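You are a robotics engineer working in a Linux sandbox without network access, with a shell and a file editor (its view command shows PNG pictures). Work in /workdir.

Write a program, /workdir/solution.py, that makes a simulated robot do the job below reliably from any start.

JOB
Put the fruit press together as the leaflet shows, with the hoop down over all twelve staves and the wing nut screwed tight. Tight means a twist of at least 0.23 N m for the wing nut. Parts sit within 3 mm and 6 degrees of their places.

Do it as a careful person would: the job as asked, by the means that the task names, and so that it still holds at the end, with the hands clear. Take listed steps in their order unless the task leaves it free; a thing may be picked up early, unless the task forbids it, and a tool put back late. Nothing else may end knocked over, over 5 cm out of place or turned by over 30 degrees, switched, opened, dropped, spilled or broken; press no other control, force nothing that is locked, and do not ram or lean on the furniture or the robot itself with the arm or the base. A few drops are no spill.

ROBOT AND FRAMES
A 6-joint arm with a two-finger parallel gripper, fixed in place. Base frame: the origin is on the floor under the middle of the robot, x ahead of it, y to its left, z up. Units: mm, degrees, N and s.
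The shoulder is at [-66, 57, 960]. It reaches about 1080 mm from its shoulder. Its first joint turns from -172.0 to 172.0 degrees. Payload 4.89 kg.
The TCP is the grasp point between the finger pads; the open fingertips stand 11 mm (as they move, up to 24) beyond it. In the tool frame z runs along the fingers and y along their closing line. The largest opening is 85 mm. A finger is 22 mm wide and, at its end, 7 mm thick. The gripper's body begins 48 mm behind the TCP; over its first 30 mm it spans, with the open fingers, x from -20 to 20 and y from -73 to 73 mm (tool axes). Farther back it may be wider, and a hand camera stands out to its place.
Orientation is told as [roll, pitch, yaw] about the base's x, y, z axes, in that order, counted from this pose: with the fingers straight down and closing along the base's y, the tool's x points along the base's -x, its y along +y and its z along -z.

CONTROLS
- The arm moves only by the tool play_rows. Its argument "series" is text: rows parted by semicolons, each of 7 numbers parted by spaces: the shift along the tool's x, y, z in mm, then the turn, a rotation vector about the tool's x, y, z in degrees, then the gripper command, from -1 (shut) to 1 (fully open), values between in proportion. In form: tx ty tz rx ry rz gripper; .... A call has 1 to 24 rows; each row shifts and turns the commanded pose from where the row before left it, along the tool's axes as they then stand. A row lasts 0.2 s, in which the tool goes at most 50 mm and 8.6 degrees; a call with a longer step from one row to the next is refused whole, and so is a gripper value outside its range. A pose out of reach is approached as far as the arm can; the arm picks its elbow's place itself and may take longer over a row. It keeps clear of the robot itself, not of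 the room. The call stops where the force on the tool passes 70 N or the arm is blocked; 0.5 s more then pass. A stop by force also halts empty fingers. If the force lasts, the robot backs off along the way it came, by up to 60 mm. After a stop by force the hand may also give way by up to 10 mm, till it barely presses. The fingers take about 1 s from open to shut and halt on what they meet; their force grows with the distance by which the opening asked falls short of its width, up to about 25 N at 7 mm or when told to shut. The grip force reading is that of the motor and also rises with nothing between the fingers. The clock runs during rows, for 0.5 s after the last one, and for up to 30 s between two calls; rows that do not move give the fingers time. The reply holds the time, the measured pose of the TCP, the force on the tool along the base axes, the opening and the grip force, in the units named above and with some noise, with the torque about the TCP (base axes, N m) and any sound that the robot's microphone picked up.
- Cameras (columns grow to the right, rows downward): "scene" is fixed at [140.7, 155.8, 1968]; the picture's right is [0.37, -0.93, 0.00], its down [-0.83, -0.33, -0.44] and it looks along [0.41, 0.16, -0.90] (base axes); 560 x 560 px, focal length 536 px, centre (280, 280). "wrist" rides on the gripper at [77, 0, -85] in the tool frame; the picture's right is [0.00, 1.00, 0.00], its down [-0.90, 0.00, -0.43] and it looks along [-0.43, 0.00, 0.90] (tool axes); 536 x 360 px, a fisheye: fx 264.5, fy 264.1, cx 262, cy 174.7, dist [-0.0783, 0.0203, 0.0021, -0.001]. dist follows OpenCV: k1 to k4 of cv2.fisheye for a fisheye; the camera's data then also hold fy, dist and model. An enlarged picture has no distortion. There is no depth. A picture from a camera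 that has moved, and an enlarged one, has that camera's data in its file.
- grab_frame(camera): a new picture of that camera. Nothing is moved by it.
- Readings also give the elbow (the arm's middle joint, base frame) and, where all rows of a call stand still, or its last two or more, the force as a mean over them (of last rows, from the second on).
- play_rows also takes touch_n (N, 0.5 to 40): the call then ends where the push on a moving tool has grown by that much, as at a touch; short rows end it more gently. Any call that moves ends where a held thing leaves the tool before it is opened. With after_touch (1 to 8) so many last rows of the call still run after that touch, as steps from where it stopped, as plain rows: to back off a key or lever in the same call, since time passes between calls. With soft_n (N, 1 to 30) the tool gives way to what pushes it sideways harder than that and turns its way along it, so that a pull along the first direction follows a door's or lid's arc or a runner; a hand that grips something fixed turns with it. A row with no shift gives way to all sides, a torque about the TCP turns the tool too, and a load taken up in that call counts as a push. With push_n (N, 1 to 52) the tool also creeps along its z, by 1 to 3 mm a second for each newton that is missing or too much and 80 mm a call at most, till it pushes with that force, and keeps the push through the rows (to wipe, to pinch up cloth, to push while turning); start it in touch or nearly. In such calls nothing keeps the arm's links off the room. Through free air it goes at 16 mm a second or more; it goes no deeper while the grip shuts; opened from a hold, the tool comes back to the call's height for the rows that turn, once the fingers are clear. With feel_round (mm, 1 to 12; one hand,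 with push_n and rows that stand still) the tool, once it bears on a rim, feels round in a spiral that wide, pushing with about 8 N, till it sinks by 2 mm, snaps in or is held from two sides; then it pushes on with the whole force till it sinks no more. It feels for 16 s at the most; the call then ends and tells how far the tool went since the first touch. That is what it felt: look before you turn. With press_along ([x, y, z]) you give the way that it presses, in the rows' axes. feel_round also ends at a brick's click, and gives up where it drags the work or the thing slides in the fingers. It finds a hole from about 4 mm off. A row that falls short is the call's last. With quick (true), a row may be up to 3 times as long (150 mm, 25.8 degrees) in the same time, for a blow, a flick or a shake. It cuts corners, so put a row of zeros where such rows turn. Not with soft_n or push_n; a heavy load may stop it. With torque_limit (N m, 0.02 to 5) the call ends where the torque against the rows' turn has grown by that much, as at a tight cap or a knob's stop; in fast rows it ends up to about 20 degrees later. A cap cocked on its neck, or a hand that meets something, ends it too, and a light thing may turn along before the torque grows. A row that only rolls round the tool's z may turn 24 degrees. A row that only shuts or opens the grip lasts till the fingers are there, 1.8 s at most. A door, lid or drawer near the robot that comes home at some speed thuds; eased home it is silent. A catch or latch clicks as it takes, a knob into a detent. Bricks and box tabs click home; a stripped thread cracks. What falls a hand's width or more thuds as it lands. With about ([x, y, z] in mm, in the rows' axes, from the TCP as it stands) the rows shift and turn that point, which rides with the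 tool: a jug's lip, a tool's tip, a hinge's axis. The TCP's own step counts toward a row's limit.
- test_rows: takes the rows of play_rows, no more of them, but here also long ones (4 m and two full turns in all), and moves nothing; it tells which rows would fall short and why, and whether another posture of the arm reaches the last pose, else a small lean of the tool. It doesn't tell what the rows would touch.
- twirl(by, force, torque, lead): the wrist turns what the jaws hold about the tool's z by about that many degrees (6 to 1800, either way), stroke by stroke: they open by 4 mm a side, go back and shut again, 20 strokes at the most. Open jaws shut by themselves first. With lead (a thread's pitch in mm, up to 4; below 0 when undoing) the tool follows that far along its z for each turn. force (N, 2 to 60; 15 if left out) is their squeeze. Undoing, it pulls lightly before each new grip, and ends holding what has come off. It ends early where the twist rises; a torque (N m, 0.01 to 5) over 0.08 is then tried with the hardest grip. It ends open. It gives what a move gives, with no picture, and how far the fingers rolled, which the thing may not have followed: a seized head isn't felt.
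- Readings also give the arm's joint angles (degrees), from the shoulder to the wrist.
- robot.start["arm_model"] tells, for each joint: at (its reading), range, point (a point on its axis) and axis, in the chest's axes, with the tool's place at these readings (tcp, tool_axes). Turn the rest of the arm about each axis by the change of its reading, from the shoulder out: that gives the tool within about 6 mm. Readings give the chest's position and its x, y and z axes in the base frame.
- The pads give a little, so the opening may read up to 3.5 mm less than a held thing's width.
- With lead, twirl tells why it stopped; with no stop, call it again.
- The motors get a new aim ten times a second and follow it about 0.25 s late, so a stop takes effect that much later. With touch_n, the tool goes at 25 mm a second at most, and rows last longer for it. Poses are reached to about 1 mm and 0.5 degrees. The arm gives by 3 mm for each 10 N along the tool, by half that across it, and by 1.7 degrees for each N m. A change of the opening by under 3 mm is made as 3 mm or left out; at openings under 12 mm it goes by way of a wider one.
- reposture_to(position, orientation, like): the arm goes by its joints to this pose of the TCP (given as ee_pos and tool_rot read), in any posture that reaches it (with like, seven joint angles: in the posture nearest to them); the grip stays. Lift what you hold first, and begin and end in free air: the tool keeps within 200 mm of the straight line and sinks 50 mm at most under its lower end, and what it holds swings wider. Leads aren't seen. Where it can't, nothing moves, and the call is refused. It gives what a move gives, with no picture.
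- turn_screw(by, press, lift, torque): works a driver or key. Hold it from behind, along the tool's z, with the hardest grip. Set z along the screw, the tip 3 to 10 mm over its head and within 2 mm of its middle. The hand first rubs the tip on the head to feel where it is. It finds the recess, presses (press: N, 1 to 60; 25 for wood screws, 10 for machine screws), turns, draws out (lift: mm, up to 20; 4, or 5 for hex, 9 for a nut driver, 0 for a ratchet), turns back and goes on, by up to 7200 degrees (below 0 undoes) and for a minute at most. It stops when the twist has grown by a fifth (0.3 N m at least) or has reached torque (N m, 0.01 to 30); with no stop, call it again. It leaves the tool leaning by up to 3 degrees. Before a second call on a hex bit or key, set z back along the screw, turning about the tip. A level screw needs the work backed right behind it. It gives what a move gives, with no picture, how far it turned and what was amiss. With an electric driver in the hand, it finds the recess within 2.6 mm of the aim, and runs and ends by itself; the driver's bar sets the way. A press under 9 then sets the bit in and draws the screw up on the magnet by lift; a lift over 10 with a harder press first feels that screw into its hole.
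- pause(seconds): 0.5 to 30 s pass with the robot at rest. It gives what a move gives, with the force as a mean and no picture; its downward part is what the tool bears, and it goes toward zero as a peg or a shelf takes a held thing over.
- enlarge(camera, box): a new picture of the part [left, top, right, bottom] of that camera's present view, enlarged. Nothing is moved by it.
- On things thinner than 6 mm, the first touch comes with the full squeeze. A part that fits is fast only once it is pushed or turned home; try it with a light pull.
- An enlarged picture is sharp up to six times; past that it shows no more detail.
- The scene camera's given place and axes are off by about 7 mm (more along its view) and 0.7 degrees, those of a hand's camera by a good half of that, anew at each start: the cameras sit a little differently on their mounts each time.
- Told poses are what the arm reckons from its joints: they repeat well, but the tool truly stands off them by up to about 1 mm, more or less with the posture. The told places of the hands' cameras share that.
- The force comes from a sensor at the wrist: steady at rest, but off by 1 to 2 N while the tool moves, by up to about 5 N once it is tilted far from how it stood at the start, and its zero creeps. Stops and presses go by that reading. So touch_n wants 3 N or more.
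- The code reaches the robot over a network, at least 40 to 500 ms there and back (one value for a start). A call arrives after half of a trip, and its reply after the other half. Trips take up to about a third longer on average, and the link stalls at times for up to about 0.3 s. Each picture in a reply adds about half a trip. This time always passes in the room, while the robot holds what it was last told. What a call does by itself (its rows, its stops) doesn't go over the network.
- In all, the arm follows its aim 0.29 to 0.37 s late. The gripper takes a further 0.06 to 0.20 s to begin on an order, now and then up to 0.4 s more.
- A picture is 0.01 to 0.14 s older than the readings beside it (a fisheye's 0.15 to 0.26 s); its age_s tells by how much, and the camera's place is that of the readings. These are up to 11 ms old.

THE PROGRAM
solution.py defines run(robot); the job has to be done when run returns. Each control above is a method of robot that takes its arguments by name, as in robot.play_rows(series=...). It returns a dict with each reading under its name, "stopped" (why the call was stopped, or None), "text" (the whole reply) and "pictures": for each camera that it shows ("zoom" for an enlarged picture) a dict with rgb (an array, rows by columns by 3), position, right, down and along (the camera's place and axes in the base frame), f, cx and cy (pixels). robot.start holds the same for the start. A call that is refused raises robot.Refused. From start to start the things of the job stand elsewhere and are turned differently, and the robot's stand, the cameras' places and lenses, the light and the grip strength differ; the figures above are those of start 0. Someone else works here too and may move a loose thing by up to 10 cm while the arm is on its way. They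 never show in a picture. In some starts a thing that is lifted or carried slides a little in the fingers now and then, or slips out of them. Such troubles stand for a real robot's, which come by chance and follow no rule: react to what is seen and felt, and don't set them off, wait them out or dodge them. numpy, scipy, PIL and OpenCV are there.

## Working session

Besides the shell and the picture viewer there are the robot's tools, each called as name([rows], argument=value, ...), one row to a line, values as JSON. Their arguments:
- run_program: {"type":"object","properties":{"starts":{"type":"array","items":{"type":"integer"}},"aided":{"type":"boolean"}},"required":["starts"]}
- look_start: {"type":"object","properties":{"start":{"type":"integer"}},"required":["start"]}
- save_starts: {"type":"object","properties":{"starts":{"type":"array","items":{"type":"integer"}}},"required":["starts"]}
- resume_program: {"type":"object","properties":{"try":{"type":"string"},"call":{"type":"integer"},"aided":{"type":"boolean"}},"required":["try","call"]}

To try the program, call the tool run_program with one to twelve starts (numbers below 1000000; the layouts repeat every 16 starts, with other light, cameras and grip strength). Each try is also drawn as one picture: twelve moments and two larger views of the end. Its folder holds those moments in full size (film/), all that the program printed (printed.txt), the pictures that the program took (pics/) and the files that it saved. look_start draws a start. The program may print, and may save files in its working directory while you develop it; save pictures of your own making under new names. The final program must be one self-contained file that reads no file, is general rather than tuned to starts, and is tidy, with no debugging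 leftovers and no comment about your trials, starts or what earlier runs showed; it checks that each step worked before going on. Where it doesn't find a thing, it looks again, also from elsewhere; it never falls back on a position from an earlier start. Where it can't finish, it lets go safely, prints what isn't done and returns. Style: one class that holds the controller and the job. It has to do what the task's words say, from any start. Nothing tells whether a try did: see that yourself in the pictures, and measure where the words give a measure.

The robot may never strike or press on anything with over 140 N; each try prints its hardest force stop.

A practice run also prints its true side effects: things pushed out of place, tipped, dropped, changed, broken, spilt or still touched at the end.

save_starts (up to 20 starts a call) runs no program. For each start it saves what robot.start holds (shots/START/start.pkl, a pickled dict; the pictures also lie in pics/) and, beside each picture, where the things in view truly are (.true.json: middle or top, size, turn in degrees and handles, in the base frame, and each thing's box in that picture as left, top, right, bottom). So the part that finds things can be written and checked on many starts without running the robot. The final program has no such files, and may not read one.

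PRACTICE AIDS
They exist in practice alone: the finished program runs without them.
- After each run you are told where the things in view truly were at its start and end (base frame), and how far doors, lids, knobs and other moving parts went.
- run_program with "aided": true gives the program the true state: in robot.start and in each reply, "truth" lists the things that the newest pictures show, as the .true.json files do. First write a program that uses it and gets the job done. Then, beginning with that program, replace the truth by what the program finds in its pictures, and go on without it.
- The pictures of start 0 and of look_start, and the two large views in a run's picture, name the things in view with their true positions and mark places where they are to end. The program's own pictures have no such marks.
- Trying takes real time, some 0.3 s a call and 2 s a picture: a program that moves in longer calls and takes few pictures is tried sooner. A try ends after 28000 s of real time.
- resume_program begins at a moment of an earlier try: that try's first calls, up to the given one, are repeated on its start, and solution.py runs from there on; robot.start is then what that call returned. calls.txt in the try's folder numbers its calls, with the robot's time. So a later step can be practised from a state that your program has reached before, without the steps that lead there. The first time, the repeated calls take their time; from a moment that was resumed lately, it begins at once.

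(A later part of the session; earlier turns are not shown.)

View /workdir/start0/pics/000_scene.png

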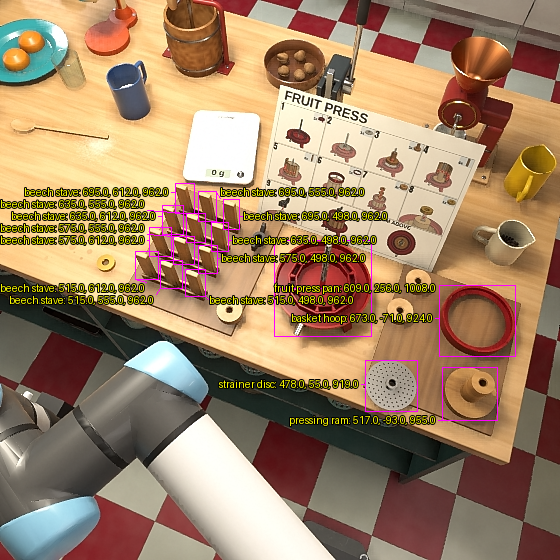

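```bash
cd /workdir && ls runs/009_start0 runs/010_start0 | head -80; cat runs/009_start0/printed.txt | cut -c1-220 | head -150
```

```text
runs/009_start0:
calls.txt
film
film.png
log.pkl
pics
printed.txt
solution.py
state_0024.pkl
state_0088.pkl
state_0100.pkl
state_0108.pkl
state_0121.pkl
state_0129.pkl
state_0144.pkl
state_0152.pkl
state_0164.pkl
state_0184.pkl

runs/010_start0:
calls.txt
film
film.png
log.pkl
pics
printed.txt
solution.py
state_0185.pkl
state_0197.pkl
state_0211.pkl
state_0223.pkl
state_0231.pkl
  #1 t5 play n19 ok=True <490.1,243.6,1239.7 y29.7 l8.0> err[ 0.5 -0.   0.3][-0.  -0.   0.1] F[0.3 0.1 0. ] M[-0.04 0.04 0.00] w85.3
  #2 spot_pan(view0,[499.9 250.  899.9],220) = [0.72,<619.5,258.0,895.9 y24.3 l0.0>]
    #3 t12 play n16 ok=True <623.4,252.3,1197.2 y-50.1 l7.8> err[-0.3 -0.   0.2][0.1 0.2 0.1] F[-0.4  0.1  0. ] M[-0.02 -0.04 0.00] w85.3
    #4 spot_pan(view1,[619.5 258.  895.9],110) = [0.80,<622.8,256.5,895.6 y24.4 l0.0>]
    #5 t16 play n13 ok=True <571.4,252.3,1163.4 y4.6 l17.0> err[-0.4  0.2  0.4][0.  0.  0.1] F[-1.  -0.4  0.1] M[0.06 -0.11 0.00] w85.3
    #6 spot_pan(view2,[622.8 256.5 895.6],110) = [0.83,<622.4,257.9,896.4 y24.4 l0.0>]
    #7 t20 play n13 ok=True <621.5,256.8,1246.6 y54.7 l8.1> err[-0.3  0.5 -0.2][ 0.1 -0.1  0.1] F[ 0.2 -0.8  0.2] M[0.10 0.03 -0.03] w85.3
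    #8 spot_pan(view3,[622.4 257.9 896.4],110) = [0.76,<618.4,258.1,895.4 y24.3 l0.0>]
    #9 t24 play n10 ok=True <622.5,211.3,1162.8 y94.5 l11.9> err[-0.3  0.5  0.2][-0.1 -0.1 -0.3] F[0.  0.4 0.7] M[-0.09 0.00 0.00] w85.3
    #10 spot_pan(view4,[618.4 258.1 895.4],110) = [0.78,<617.8,257.6,895.8 y24.4 l0.0>]
  #10 calibrate(<619.5,258.0,895.9 y24.3 l0.0>) = True  pan<620.2,255.6,899.4 y173.9 l0.0> mount[-0.47, 0.92, -3.99, 0.11, -0.39, 0.3]
#10 find_pan() = None
#11 t30 play n19 ok=True <640.2,-191.0,1198.5 y-18.2 l13.0> err[ 0.2  0.4 -0.3][-0.1  0.   0. ] F[ 0.2  0.2 -0.3] M[-0.03 0.05 0.01] w85.3
#13 t33 play n9 ok=True <641.0,-30.5,1198.8 y-3.0 l13.4> err[-0.2  0.4 -0. ][ 0.1 -0.4  0. ] F[ 0.4 -0.3  0.5] M[0.04 0.04 0.01] w85.3
#15 t36 play n10 ok=True <640.5,130.3,1198.4 y12.5 l13.0> err[-0.3  0.5 -0.4][-0.1 -0.  -0.1] F[ 0.8 -0.7  0.4] M[0.09 0.10 -0.03] w85.3
#17 t38 play n9 ok=True <638.5,290.2,1198.0 y26.6 l13.1> err[-0.7  0.6 -0.8][-0.1 -0.1 -0. ] F[ 0.5 -0.4  0.5] M[0.06 0.05 0.00] w85.3
#19 t41 play n8 ok=True <615.8,432.7,1199.3 y37.9 l8.1> err[-0.6  0.6 -0.2][ 0.2 -0.1  0. ] F[ 0.7 -0.7  0. ] M[0.09 0.11 -0.02] w85.3
#21 t44 play n8 ok=True <580.6,549.4,1193.6 y46.6 l2.0> err[-0.6  0.6 -0.5][ 0.2 -0.   0.1] F[-0.2  0.1 -0.2] M[0.00 -0.03 -0.01] w85.3
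#23 t46 play n8 ok=True <554.9,660.0,1178.9 y53.0 l11.9> err[-1.1  0.6 -0.8][ 0.2 -0.1 -0.1] F[-0.7  0.1  0.1] M[0.00 -0.11 -0.03] w85.3
#24 t46 real39 > take_stock([view5,view6,view7,view8,view9,view10,..],{'strainer': None, 'ram': None, 'stave': None, 'hoop': None,)
#24 take_stock([view5,view6,view7,view8,view9,view10,..],{'strainer': None, 'ram': None, 'stave': None, 'hoop': None,) = None
  loose washer<509.1,727.7,899.0 y-0.0 l0.0>s0.59 stave<635.8,613.0,906.8 y90.6 l0.4>s0.59 stave<576.4,614.4,901.6 y90.2 l0.5>s0.57 stave<694.7,497.8,909.6 y89.8 l0.3>s0.57 hoop<674.1,-71.1,909.7 y-0.0 l0.0>s0.56 stave<5
#24 t46 real62 > fit_in(strainer disc)
  #24 t46 real62 > pick(strainer disc)
      #25 t70 play n5 ok=True <554.9,660.0,1178.9 y53.0 l11.9> err[-1.1  0.6 -0.8][ 0.2 -0.1 -0.1] F[-0.6  0.2 -0.1] M[0.00 -0.10 -0.02] w85.3
      #27 t73 play n8 ok=True <580.2,549.5,1193.1 y46.6 l1.8> err[-1.   0.7 -1. ][ 0.1 -0.2  0.1] F[ 0.  -0.3  0.1] M[0.04 0.00 0.01] w85.3
      #29 t76 play n8 ok=True <616.2,432.5,1199.2 y38.1 l8.0> err[-0.2  0.4 -0.3][-0.1  0.   0.2] F[ 0.3 -0.4  0.2] M[0.06 0.04 -0.01] w85.3
      #31 t78 play n8 ok=True <638.5,290.2,1198.2 y26.8 l13.1> err[-0.7  0.6 -0.6][ 0.2 -0.1  0.2] F[ 0.3 -0.1  0.5] M[0.01 0.04 0.00] w85.3
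      #33 t81 play n9 ok=True <640.7,130.3,1198.7 y12.8 l13.2> err[-0.1  0.5 -0.1][ 0.1 -0.2  0.2] F[ 0.9 -0.3 -0.4] M[0.03 0.16 -0.01] w85.3
      #35 t84 play n10 ok=True <641.5,-30.6,1197.7 y-2.9 l13.1> err[ 0.3  0.3 -1.1][ 0.1 -0.1  0.1] F[ 0.5 -0.3  0.2] M[0.02 0.07 0.01] w85.3
      #37 t86 play n9 ok=True <640.2,-191.2,1198.5 y-18.1 l13.1> err[ 0.2  0.2 -0.3][-0.2 -0.1  0.1] F[0.2 0.2 0.4] M[-0.03 0.04 0.02] w85.3
      #38 t86 real87 > take_stock([view12,view13,view14,view15,view16,view17,..],[strainer])
      #38 take_stock([view12,view13,view14,view15,view16,view17,..],[strainer]) = None
        loose washer<509.1,727.7,899.0 y-0.0 l0.0>s0.59 stave<635.8,613.0,906.8 y90.6 l0.4>s0.59 stave<576.4,614.4,901.6 y90.2 l0.5>s0.57 stave<694.7,497.8,909.6 y89.8 l0.3>s0.57 hoop<674.1,-71.1,909.7 y-0.0 l0.0>s0.56 s
      #39 t91 play n10 ok=True <750.4,-175.7,1198.3 y24.7 l13.3> err[ 0.9  0.3 -0.5][-0.2 -0.3  0.1] F[ 0.4 -0.7  0.3] M[0.10 0.07 -0.02] w85.3
      #41 t94 play n9 ok=True <746.6,-16.7,1197.7 y37.7 l13.2> err[-0.5  0.2 -1.1][ 0.1 -0.2  0.2] F[ 0.6 -0.8 -0.1] M[0.11 0.09 -0.02] w85.3
      #43 t96 play n8 ok=True <744.0,142.1,1198.0 y50.6 l13.3> err[ 0.1  0.5 -0.8][-0.1 -0.3 -0. ] F[ 0.5 -1.4  0.5] M[0.21 0.06 -0.04] w85.3
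      #45 t99 play n8 ok=True <728.1,276.1,1199.0 y62.7 l7.9> err[-0.1  0.3 -0.5][ 0.3  0.1 -0. ] F[ 0.2 -1.   0.4] M[0.14 0.02 0.00] w85.3
      #47 t101 play n8 ok=True <713.4,381.0,1192.9 y73.2 l2.0> err[-0.5  0.2 -1.2][ 0.1 -0.   0.2] F[ 0.  -0.8  0. ] M[0.10 0.00 0.00] w85.3
      #49 t104 play n8 ok=True <714.1,484.3,1178.8 y81.2 l12.1> err[-0.4  0.  -0.9][-0.   0.1 -0.2] F[-0.6  0.  -0.1] M[0.00 -0.08 -0.01] w85.3
      #51 t106 play n7 ok=True <723.3,569.4,1162.0 y88.0 l27.0> err[-1.3  0.1 -0.8][ 0.1  0.  -0. ] F[-0.9  0.2 -0.4] M[0.00 -0.13 -0.07] w85.3
      #52 t106 real103 > take_stock([view19,view20,view21,view22,view23,view24,..],[strainer])
      #52 take_stock([view19,view20,view21,view22,view23,view24,..],[strainer]) = None
        loose washer<509.1,727.7,899.0 y-0.0 l0.0>s0.59 stave<635.8,613.0,906.8 y90.6 l0.4>s0.59 stave<576.4,614.4,901.6 y90.2 l0.5>s0.57 stave<694.7,497.8,909.6 y89.8 l0.3>s0.57 hoop<674.1,-71.1,909.7 y-0.0 l0.0>s0.56 s
      #53 t112 play n16 ok=True <407.9,709.5,1179.7 y19.0 l11.9> err[-0.7 -0.9  0. ][ 0.1 -0.1  0.1] F[-0.3 -0.3 -0.1] M[0.05 -0.05 0.00] w85.3
      #55 t114 play n8 ok=True <479.1,583.0,1197.2 y12.7 l3.2> err[-0.7 -0.3 -0.7][-0.1 -0.2  0. ] F[0.  0.1 0.4] M[-0.03 0.01 0.00] w85.3
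      #57 t117 play n8 ok=True <530.6,436.1,1198.2 y4.3 l13.0> err[-0.6 -0.6 -0.6][-0.2  0.   0.2] F[0.5 0.2 0.3] M[-0.03 0.09 0.03] w85.3
      #59 t120 play n9 ok=True <531.0,276.7,1198.3 y-8.1 l13.1> err[ 0.  -0.5 -0.5][-0.2 -0.1 -0. ] F[0.5 0.3 0.2] M[-0.04 0.08 0.04] w85.3
      #61 t122 play n9 ok=True <529.2,116.2,1198.3 y-24.5 l13.0> err[ 0.  -0.3 -0.5][-0.1 -0.  -0.1] F[ 0.4  0.  -0.1] M[-0.01 0.07 0.02] w85.3
      #63 t125 play n10 ok=True <525.9,-44.8,1198.5 y-43.4 l13.2> err[ 0.8 -0.5 -0.3][-0.2 -0.2  0.3] F[-0.2  0.6 -0.1] M[-0.09 -0.01 0.01] w85.3
      #65 t128 play n9 ok=True <520.9,-203.0,1198.8 y-62.0 l13.1> err[ 1.3  0.2 -0. ][-0.4 -0.1  0.2] F[0.2 0.7 0. ] M[-0.12 0.03 0.03] w85.3
      #66 t128 real120 > take_stock([view26,view27,view28,view29,view30,view31,..],[strainer])
      #66 take_stock([view26,view27,view28,view29,view30,view31,..],[strainer]) = None
        loose washer<509.1,727.7,899.0 y-0.0 l0.0>s0.59 stave<635.8,613.0,906.8 y90.6 l0.4>s0.59 stave<576.4,614.4,901.6 y90.2 l0.5>s0.57 stave<694.7,497.8,909.6 y89.8 l0.3>s0.57 hoop<674.1,-71.1,909.7 y-0.0 l0.0>s0.56 s
      #67 t132 play n10 ok=True <685.4,-204.7,1197.7 y-76.4 l13.0> err[ 0.7  0.3 -1.1][-0.  -0.   0.2] F[-0.5  0.  -0.2] M[0.01 -0.08 -0.02] w85.3
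      #69 t135 play n8 ok=True <690.2,-48.0,1197.6 y-62.8 l12.9> err[ 0.8  0.3 -1.2][-0.2  0.1 -0.1] F[0. 0. 0.] M[-0.01 0.01 0.00] w85.3
      #71 t137 play n8 ok=True <694.0,109.6,1198.2 y-48.7 l13.2> err[ 0.2  0.1 -0.6][-0.2 -0.2 -0.2] F[0.2 0.3 0.1] M[-0.06 0.03 0.03] w85.3
      #73 t140 play n9 ok=True <697.4,268.0,1197.4 y-35.7 l13.3> err[ 0.4  0.  -1.4][-0.2 -0.3 -0. ] F[-0.1 -0.1  0.1] M[0.03 0.00 0.01] w85.3
      #75 t143 play n10 ok=True <652.1,448.5,1196.6 y-24.7 l3.1> err[ 0.5  0.1 -1.3][-0.1 -0.1  0.2] F[ 0.1 -0.6  0.7] M[0.08 -0.01 0.00] w85.3
      #77 t146 play n10 ok=True <554.0,627.2,1167.9 y-16.3 l16.8> err[ 0.1 -0.1 -1.3][-0.1 -0.2  0.1] F[-0.3 -0.9  0. ] M[0.12 -0.05 0.03] w85.3
      #79 t149 play n10 ok=True <535.5,503.9,1189.8 y-9.7 l22.9> err[-0.   0.1 -0.8][-0.1  0.1  0.1] F[ 0.6  0.  -0.1] M[-0.01 0.10 0.02] w85.3
      #80 t149 real137 > take_stock([view33,view34,view35,view36,view37,view38,..],[strainer])
      #80 take_stock([view33,view34,view35,view36,view37,view38,..],[strainer]) = None
        loose washer<509.1,727.7,899.0 y-0.0 l0.0>s0.59 stave<635.8,613.0,906.8 y90.6 l0.4>s0.59 stave<576.4,614.4,901.6 y90.2 l0.5>s0.57 stave<694.7,497.8,909.6 y89.8 l0.3>s0.57 hoop<674.1,-71.1,909.7 y-0.0 l0.0>s0.56 s
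        #81 t155 play n19 ok=True <486.0,57.5,1161.2 y7.9 l8.1> err[ 0.6 -0.7 -0.5][ 0.1 -0.1  0.1] F[ 0.8  0.1 -0.1] M[-0.01 0.12 0.01] w85.3
      #82 review(strainer<478.6,55.8,909.0 y-0.0 l0.0>s0.51) = view40
    #82 find(strainer) = [strainer<478.6,55.8,909.0 y-0.0 l0.0>s0.51,view40]
    #82 grips_on(strainer<478.6,55.8,909.0 y-0.0 l0.0>s0.51,strainer disc) = [[330,40],[45,40],[315,40],[60,40],[300,40],[285,40],..]
    #83 t160 play n16 ok=True <469.8,60.3,977.2 y-29.9 l39.8> err[ 0.3 -0.8 -1.3][-0.1 -0.2  0.2] F[-0.8 -1.5  0.3] M[0.19 -0.06 0.14] w44.3
    #85 t161 play n3 ok=True <469.7,60.1,962.8 y-29.9 l39.7> err[ 0.1 -1.1 -0.7][-0.1 -0.3  0.2] F[-0.9 -1.1  0. ] M[0.12 -0.11 0.13] w44.3
    #86 t163 play{'touch_n': 5} n3 ok=True <470.0,60.3,939.4 y-29.9 l39.8> err[ 0.4 -0.9 -0.6][-0.1 -0.2  0.2] F[-0.7 -1.9  0.1] M[0.20 -0.08 0.16] w44.3
    #87 t165 play n3 ok=True <469.9,60.4,939.5 y-29.9 l39.8> err[ 0.3 -0.8 -0.5][-0.1 -0.2  0.2] F[-1.5 -1.5  0.8] M[0.24 -0.19 0.18] w23.5
    #88 t167 play n5 ok=True <470.0,60.2,973.8 y-29.9 l39.7> err[ 0.4 -1.  -1.2][-0.1 -0.3  0.2] F[-0.2 -1.8 -2.1] M[0.17 -0.06 0.13] w23.5
  #88 pick(strainer disc) = True
  #88 t167 real152 > place(strainer disc)
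    #88 seat_yaw(strainer disc) = 210
    #89 t171 play n17 ok=True <612.0,251.3,1165.1 y24.2 l39.8> err[ 0.6  0.2 -1.4][0.1 0.  0.2] F[-1.6 -0.4 -2.1] M[0.06 -0.22 -0.05] w23.5
    #90 measure_held() = True s0.78 moved<0.5,0.1,-0.0 y0.0 l0.2>[ 0.2 -0.  -0. ] w23.5
    #91 track_pan(view43) = True  pan<619.9,256.8,899.2 y174.0 l0.0> s0.78
    #92 t173 play n4 ok=True <610.8,251.9,1152.7 y24.2 l39.8> err[ 0.1 -0.3 -1.6][ 0.2  0.  -0. ] F[-1.7 -0.2 -1.3] M[0.01 -0.18 -0.07] w23.5
    #93 t174 play n3 ok=True <611.1,252.0,1148.4 y24.2 l39.8> err[ 0.4 -0.2 -0.9][ 0.2  0.  -0. ] F[-1.7 -0.3 -1.5] M[0.03 -0.18 -0.08] w23.5
      #94 play_rows stopped=stopped in row 7: the force on the tool changed by as much as was asked; the commanded pose now lies on the row's line, as far along as the tool got {'stopped in row 7': "the force on the tool
    #94 t183 play{'touch_n': 6} n8 ok=False <610.4,251.6,971.4 y24.2 l39.9> err[-0.3 -0.6  7.6][ 0.2  0.1 -0. ] F[-1.5 -0.2  0.9] M[0.05 -0.28 -0.05] w23.5
      #95 play_rows stopped=stopped in row 3: the force on the tool changed by as much as was asked; the commanded pose now lies on the row's line, as far along as the tool got {'mean force': [-2.8, -0.41, 11.86], 'stopp
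    #95 t184 play{'touch_n': 10} n3 ok=False <610.3,251.6,971.3 y24.4 l40.2> err[-0.4 -0.6  7.5][0.2 0.4 0.1] F[-1.5  0.1  0.7] M[-0.01 -0.22 -0.06] w23.5
      #96 play_rows stopped=stopped in row 3: the force on the tool changed by as much as was asked; the commanded pose now lies on the row's line, as far along as the tool got {'mean force': [-4.21, -0.91, 12.6], 'stopp
    #96 t185 play{'touch_n': 14} n3 ok=False <610.3,251.6,971.0 y24.1 l40.3> err[-0.4 -0.6  7.2][-0.   0.5  0.1] F[-1.5  0.2  0.7] M[0.00 -0.16 -0.10] w23.5
  #96 place(strainer disc) = 1.34
    #97 t187 play n3 ok=True <610.3,251.7,971.0 y24.1 l40.3> err[0.  0.1 0. ][0. 0. 0.] F[-1.7 -0.2  0.2] M[0.03 -0.19 -0.07] w33.2
    #98 t189 play n5 ok=True <610.5,251.9,996.3 y24.1 l40.3> err[0.2 0.3 0.3][0. 0. 0.] F[-1.5 -0.1 -0.9] M[0.05 -0.26 -0.08] w33.2
  #98 release(strainer disc) = None
    #99 t192 play n13 ok=True <599.8,247.0,1200.1 y24.6 l2.0> err[0.6 0.1 0.2][ 0.3  0.  -0. ] F[-0.1 -0.2  0. ] M[0.03 -0.01 0.00] w33.2
    #100 track_pan(view44) = True  pan<620.1,255.8,899.4 y174.0 l0.0> s0.78
  #100 sits(strainer disc) = [0.62,<0.4,-0.2,1.4 y-0.0 l0.0>]
#100 fit_in(strainer disc) = None
#100 t192 real177 > fit_in(ram)
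  #100 t192 real177 > pick(ram)
        #101 t196 play n16 ok=True <524.2,-94.8,1185.1 y-11.1 l7.9> err[ 0.8 -0.2  0.4][-0.2  0.1  0.4] F[ 0.3 -0.1  0.2] M[0.00 0.05 0.02] w33.2
      #102 review(ram<517.9,-92.0,908.7 y-0.0 l0.0>s0.45) = view45
    #102 find(ram) = [ram<517.9,-92.0,908.7 y-0.0 l0.0>s0.45,view45]
    #102 grips_on(ram<517.9,-92.0,908.7 y-0.0 l0.0>s0.45,ram) = [[345,30],[0,30],[345,35],[0,35],[330,30],[15,30],..]
    #103 t200 play n11 ok=True <512.5,-91.0,1048.3 y-15.0 l30.0> err[ 0.5 -0.6 -0.3][ 0.1  0.  -0.1] F[-1.1 -0.9  0. ] M[0.11 -0.14 0.06] w61.9
    #105 t201 play n3 ok=True <513.1,-90.0,1033.7 y-15.0 l30.0> err[ 1.1  0.3 -0.3][ 0.1  0.  -0.1] F[-1.  -1.2  0.1] M[0.15 -0.12 0.09] w61.9
    #106 t204 play{'touch_n': 5} n4 ok=True <512.9,-90.0,998.7 y-15.0 l30.0> err[ 0.9  0.3 -0.3][ 0.1  0.  -0.1] F[-1.3 -1.   0.1] M[0.12 -0.16 0.06] w61.9
    #107 t206 play n3 ok=True <512.8,-90.0,998.8 y-15.0 l30.0> err[ 0.8  0.3 -0.2][ 0.2  0.  -0.2] F[-0.8 -1.3 -0.1] M[0.14 -0.18 0.05] w39.9
    #108 t207 play n5 ok=True <512.9,-89.6,1033.7 y-15.0 l30.0> err[ 0.9  0.7 -0.3][ 0.2  0.  -0.2] F[-1.3 -0.9 -2.1] M[0.11 -0.19 0.05] w39.9
  #108 pick(ram) = True
  #108 t207 real190 > place(ram)
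    #108 seat_yaw(ram) = 210
    #109 t212 play n20 ok=True <614.9,254.0,1224.9 y24.0 l29.8> err[-0.1  0.  -0.6][-0.  -0.2  0.1] F[-1.3 -0.6 -2.2] M[0.09 -0.21 -0.04] w39.9
    #110 measure_held() = True s0.80 moved<1.2,1.3,0.2 y0.0 l0.4>[ 0.2 -0.3 -0. ] w39.9
    #111 track_pan(view48) = True  pan<619.9,256.9,899.3 y174.0 l0.0> s0.62
    #112 t214 play n4 ok=True <614.6,253.6,1213.1 y24.0 l29.8> err[ 0.1 -0.3 -0.2][ 0.1  0.1 -0. ] F[-1.3 -0.2 -1.9] M[0.04 -0.18 -0.05] w39.9
    #113 t216 play n3 ok=True <614.5,253.7,1208.5 y24.0 l29.8> err[-0.  -0.2  0.2][ 0.1  0.1 -0. ] F[-1.4 -0.3 -1.9] M[0.05 -0.20 -0.04] w39.9
      #114 play_rows stopped=stopped in row 7: the force on the tool changed by as much as was asked; the commanded pose now lies on the row's line, as far along as the tool got {'stopped in row 7': "the force on the too
    #114 t224 play{'touch_n': 6} n8 ok=False <614.7,253.7,1033.7 y24.0 l30.1> err[ 0.2 -0.2  7.9][ 0.1  0.4 -0. ] F[-1.3 -0.2  0.2] M[0.09 -0.29 -0.05] w39.9
      #115 play_rows stopped=stopped in row 3: the force on the tool changed by as much as was asked; the commanded pose now lies on the row's line, as far along as the tool got {'mean force': [-2.5, -0.43, 11.71], 'stop
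    #115 t225 play{'touch_n': 10} n3 ok=False <614.6,253.6,1033.6 y24.0 l30.1> err[ 0.1 -0.3  7.8][ 0.1  0.4 -0. ] F[-1.1 -0.3  0.2] M[0.07 -0.30 -0.03] w39.9
    #116 t226 play{'touch_n': 14} n3 ok=True <614.5,253.6,1033.6 y24.0 l30.3> err[-0.  -0.3  7.8][ 0.1  0.6 -0. ] F[-2.3  0.  13.7] M[0.10 -0.26 -0.07] w39.9
    #117 measure_held() = True s0.82 moved<-0.6,0.2,0.1 y-0.0 l0.2>[ 0.   0.2 -0. ] w39.9
  #117 place(ram) = 1.92
    #118 t230 play n3 ok=True <614.6,253.6,1033.6 y24.0 l30.3> err[ 0.1 -0.3  7.8][ 0.1  0.6 -0. ] F[-1.3 -0.2 -0.1] M[0.03 -0.18 -0.06] w51.7
    #119 t231 play n5 ok=True <614.4,253.5,1050.1 y24.0 l29.8> err[-0.1 -0.4 -0.7][ 0.1  0.1 -0. ] F[-1.5 -0.2 -0.4] M[0.03 -0.23 -0.06] w51.7
  #119 release(ram) = None
    #120 t234 play n10 ok=True <598.9,247.1,1199.5 y24.5 l2.0> err[-0.3  0.2 -0.5][-0.2 -0.  -0.1] F[-0.1 -0.7  0. ] M[0.11 -0.01 -0.01] w51.7
    #121 track_pan(view50) = True  pan<620.1,255.6,899.3 y173.9 l0.0> s0.80
  #121 sits(ram) = [0.78,<0.5,-0.5,1.7 y-0.0 l0.0>]
#121 fit_in(ram) = None
#121 t234 real221 > fit_in(stave 1)
  #121 t234 real221 > pick(stave 1)
        #122 t238 play n13 ok=True <521.3,503.6,1194.9 y47.3 l7.8> err[ 0.   0.2 -0.1][-0.2  0.2 -0.2] F[ 0.3 -0.8 -0.1] M[0.12 0.06 -0.01] w51.7
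      #123 review(stave<515.3,499.2,911.6 y89.7 l0.6>s0.53) = view51
    #123 find(stave) = [stave<515.3,499.2,911.6 y89.7 l0.6>s0.53,view51]
    #123 grips_on(stave<515.3,499.2,911.6 y89.7 l0.6>s0.53,stave 1) = [[89.66,25],[269.66,25]]
    #124 t242 play n14 ok=True <515.4,493.2,1068.2 y89.5 l25.2> err[ 0.1 -0.1 -0.2][ 0.   0.2 -0.1] F[-1.   0.8  0. ] M[-0.10 -0.13 -0.04] w27.5
    #126 t243 play n3 ok=True <515.2,492.9,1052.2 y89.0 l25.1> err[ 0.9  0.2 -0.3][ 0.   0.2 -0.3] F[-1.   0.1  0.1] M[-0.04 -0.16 -0.06] w27.5
    #127 t245 play{'touch_n': 5} n3 ok=True <514.4,492.8,1023.6 y89.0 l25.1> err[0.1 0.1 0.1][ 0.   0.2 -0.3] F[-0.8  0.4  0.2] M[-0.05 -0.12 -0.03] w27.5
    #128 t247 play n3 ok=True <514.4,492.8,1023.7 y89.0 l25.1> err[0.1 0.1 0.2][ 0.   0.2 -0.3] F[-0.9  0.4  0. ] M[-0.03 -0.13 -0.04] w10.1
    #129 t249 play n5 ok=True <515.0,492.8,1057.9 y89.0 l25.1> err[ 0.7  0.1 -0.6][ 0.   0.2 -0.3] F[-1.1  0.6 -0.8] M[-0.05 -0.14 -0.07] w10.1
  #129 pick(stave 1) = True
  #129 t249 real231 > place(stave 1)
    #129 seat_yaw(stave 1) = 180.00
    #130 t254 play n23 ok=True <607.7,194.0,1248.8 y-6.2 l25.2> err[-0.1 -0.5 -0. ][0.1 0.  0.1] F[-1.  -0.6 -0.4] M[0.07 -0.14 0.04] w10.1
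    #131 measure_held() = True s0.68 moved<0.2,1.0,0.3 y-0.3 l0.4>[ 0.  -0.4 -0.3] w10.1
    #132 track_pan(view54) = True  pan<621.1,256.7,899.7 y174.0 l0.0> s0.78
    #133 t257 play n10 ok=True <609.3,194.2,1082.5 y-6.2 l24.7> err[-0.1 -0.3 -0. ][-0.2 -0.1 -0.1] F[-0.9 -0.9  0. ] M[0.13 -0.11 0.05] w10.1
    #134 measure_held() = True s0.74 moved<0.4,0.3,-0.7 y-0.4 l1.1>[ 0.1 -1.1 -0.4] w10.1
    #135 track_pan(view56) = True  pan<620.8,256.3,899.5 y174.0 l0.0> s0.84
    #136 t259 play n3 ok=True <610.9,193.8,1078.0 y-5.7 l23.6> err[ 0.1 -0.  -0.1][-0.  -0.1 -0.1] F[-0.9 -1.1  0.3] M[0.14 -0.12 0.06] w10.1
      #137 play_rows stopped=stopped in row 2: the force on the tool changed by as much as was asked; the commanded pose now lies on the row's line, as far along as the tool got {'stopped in row 2': "the force on the too
```

```bash
cd /workdir && cat runs/010_start0/printed.txt | cut -c1-200 | head -120; cat work/t7.py
```

```text
#185 t0 real1 > place(stave 3)
  #185 seat_yaw(stave 3) = -120.00
  #187 measure_held() = True s0.77 moved<2.0,0.1,2.9 y-0.5 l2.3>[ 0.1 -2.3 -0.5] w10.1
  #188 track_pan(view1) = True  pan<619.9,256.9,899.5 y174.0 l0.0> s0.75
  #190 measure_held() = True s0.78 moved<-0.2,-0.4,0.1 y-0.5 l0.1>[-0.  -0.1 -0.5] w10.1
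  #191 track_pan(view3) = True  pan<620.1,256.2,899.6 y174.1 l0.0> s0.82
      #193 play_rows stopped=stopped in row 2: TOUCH {}
  #193 t351 play{'touch_n': 6} n3 ok=False <668.8,218.1,1052.1 y55.0 l22.8> err[-0.1  0.3  6.3][-0.1  0.1 -0. ] F[-1.  -0.5  0.7] M[0.09 -0.26 -0.06] w10.1
#193 place(stave 3) = 0.26
#195 release(stave 3) = None
  #197 track_pan(view4) = True  pan<620.4,255.6,899.2 y174.0 l0.0> s0.78
#197 sits(stave 3) = [0.72,<-0.0,0.2,0.4 y-0.0 l0.7>]
#197 t358 real23 > fit_in(stave 4)
  #197 t358 real23 > pick(stave 4)
        #203 t370 real32 > take_stock([view6,view7],{'stave': None})
        #203 take_stock([view6,view7],{'stave': None}) = None
          loose washer<509.6,727.3,898.8 y-0.0 l0.0>s0.59 stave<635.8,613.0,906.8 y90.6 l0.4>s0.59 stave<576.4,614.4,901.6 y90.2 l0.5>s0.57 stave<694.7,497.8,909.6 y89.8 l0.3>s0.57 hoop<673.4,-71.4,91
      #203 review(stave<514.5,618.6,899.3 y88.3 l0.6>s0.48) = None
      #205 review(stave<574.1,498.2,908.0 y89.6 l0.3>s0.65) = view8
    #205 find(stave) = [stave<574.1,498.2,908.0 y89.6 l0.3>s0.65,view8]
    #205 grips_on(stave<574.1,498.2,908.0 y89.6 l0.3>s0.65,stave 4) = [[89.60,25],[269.60,25]]
    #209 t383 play{'touch_n': 5} n3 ok=True <574.5,492.8,1021.4 y89.3 l24.9> err[0.2 0.2 0.1][-0.   0.  -0.1] F[-0.8  0.  -0.3] M[0.02 -0.10 -0.05] w27.9
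  #211 pick(stave 4) = True
  #211 t387 real48 > place(stave 4)
    #211 seat_yaw(stave 4) = -90.00
    #213 measure_held() = True s0.71 moved<1.5,-0.1,0.8 y-0.2 l1.4>[-0.  -1.4 -0.2] w10.1
    #214 track_pan(view11) = True  pan<619.5,256.8,899.5 y174.0 l0.0> s0.74
    #216 measure_held() = True s0.73 moved<-0.1,-0.3,0.4 y-0.1 l0.1>[-0.1 -0.1 -0.1] w10.1
    #217 track_pan(view13) = True  pan<619.8,256.2,899.4 y173.9 l0.0> s0.80
      #219 play_rows stopped=stopped in row 2: TOUCH {}
    #219 t398 play{'touch_n': 6} n3 ok=False <681.4,245.7,1053.8 y84.0 l23.6> err[0.3 0.  6.4][-0.3  0.1 -0.1] F[-0.6  0.1  1.1] M[0.08 -0.24 -0.07] w10.1
  #219 place(stave 4) = 0.37
  #221 release(stave 4) = None
    #223 track_pan(view14) = True  pan<620.6,255.8,899.1 y174.1 l0.0> s0.78
  #223 sits(stave 4) = [0.61,<-0.1,0.1,-0.2 y-0.0 l0.6>]
#223 fit_in(stave 4) = None
#223 t405 real70 > fit_in(stave 5)
  #223 t405 real70 > pick(stave 5)
      #225 review(stave<632.2,497.0,908.2 y89.6 l1.6>s0.63) = view15
    #225 find(stave) = [stave<632.2,497.0,908.2 y89.6 l1.6>s0.63,view15]
    #225 grips_on(stave<632.2,497.0,908.2 y89.6 l1.6>s0.63,stave 5) = [[89.65,25],[269.65,25]]
    #229 t416 play{'touch_n': 5} n3 ok=True <633.7,492.5,1021.5 y89.9 l24.1> err[-0.7 -0.5  0.3][-0.  -0.1 -0.1] F[-1.1 -0.5 -0.2] M[0.06 -0.14 -0.06] w27.9
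  #231 pick(stave 5) = True
  #231 t420 real84 > place(stave 5)
    #231 seat_yaw(stave 5) = 120.00
    #234 measure_held() = True s0.56 moved<0.5,1.3,0.1 y-0.5 l0.2>[ 0.2 -0.1 -0.5] w10.1
    #235 track_pan(view18) = True  pan<620.9,256.3,898.8 y174.0 l0.0> s0.78
    #237 measure_held() = True s0.68 moved<-0.4,0.3,0.8 y0.2 l0.9>[-0.2 -0.8  0.2] w10.1
    #238 track_pan(view20) = True  pan<620.6,256.6,898.8 y173.9 l0.0> s0.81
      #240 play_rows stopped=stopped in row 2: TOUCH {}
    #240 t434 play{'touch_n': 6} n3 ok=False <674.0,285.5,1056.8 y-65.4 l24.3> err[-0.4 -0.2  9.7][0.1 0.2 0.4] F[ 0.7 -1.7  1.5] M[0.31 -0.03 0.04] w10.1
      #241 play_rows stopped=stopped in row 2: TOUCH {}
    #241 t435 play{'touch_n': 10} n3 ok=False <673.9,285.7,1056.8 y-65.4 l24.4> err[-0.5  0.  11.7][0.1 0.3 0.4] F[ 1.  -2.4  1.2] M[0.29 -0.08 0.07] w10.1
      #242 play_rows stopped=stopped in row 2: TOUCH {}
    #242 t436 play{'touch_n': 14} n3 ok=False <673.8,286.2,1056.0 y-65.4 l24.6> err[-0.6  0.5 12.9][0.3 0.5 0.3] F[ 0.6 -2.3  0.4] M[0.40 0.02 0.04] w10.1
    #243 measure_held() = True s0.64 moved<1.2,-0.3,0.9 y0.1 l2.2>[-0.2 -2.1  0.1] w10.1
  #243 place(stave 5) = 3.84
Traceback (most recent call last):
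  File "solution.py", line 1054, in run
    MAIN(d)
    ~~~~^^^
  File "solution.py", line 1038, in MAIN
    for st in d.steps[5:19]: d.fit_in(st)
                             ~~~~~~~~^^^^
  File "solution.py", line 1012, in method
    try: r = inner(s, *a, **k)
             ~~~~~^^^^^^^^^^^^
  File "solution.py", line 933, in fit_in
    raise RuntimeError("not seated")
RuntimeError: not seated

END real 109.66320037841797 sim 436.3 calls 243 pics 22
from ov import *
import time
# in-hand refits over logged runs
for run in ('009_start0','010_start0'):
  L=load(run)
  for i,l in enumerate(L):
    if l['held'] and np.linalg.norm(l['point']-carry(l['tool']@l['held'][1],[0,0,SHAPES[l['held'][0]].height/2]))<1:
        k,h=l['held']; v=view(l); pose=l['tool']@h; t=time.time()
        piv=carry(inverse(h),[0,0,15])
        oth=[(l['pan'],SHAPES['pan'].solids)]+[(l['pan']@s.seat,SHAPES[s.kind].solids) for s in leaflet()[:l['nseated']]]
        s,p=refine([v],k,pose,[1.5,.7,3,.5,2,.5*(k=='stave')],oth,piv,3)
        d=inverse(pose)@p; g=inverse(l['tool'])@p
        print(run,i,k,round(s,2),'d',carry(d,piv)-piv,turn_vector(d[:3,:3]),'tool rot',turn_vector(g[:3,:3]@pointing(0,{'stave':25,'ram':30}.get(k,40))),'pos',g[:3,3],round(time.time()-t,2))
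```

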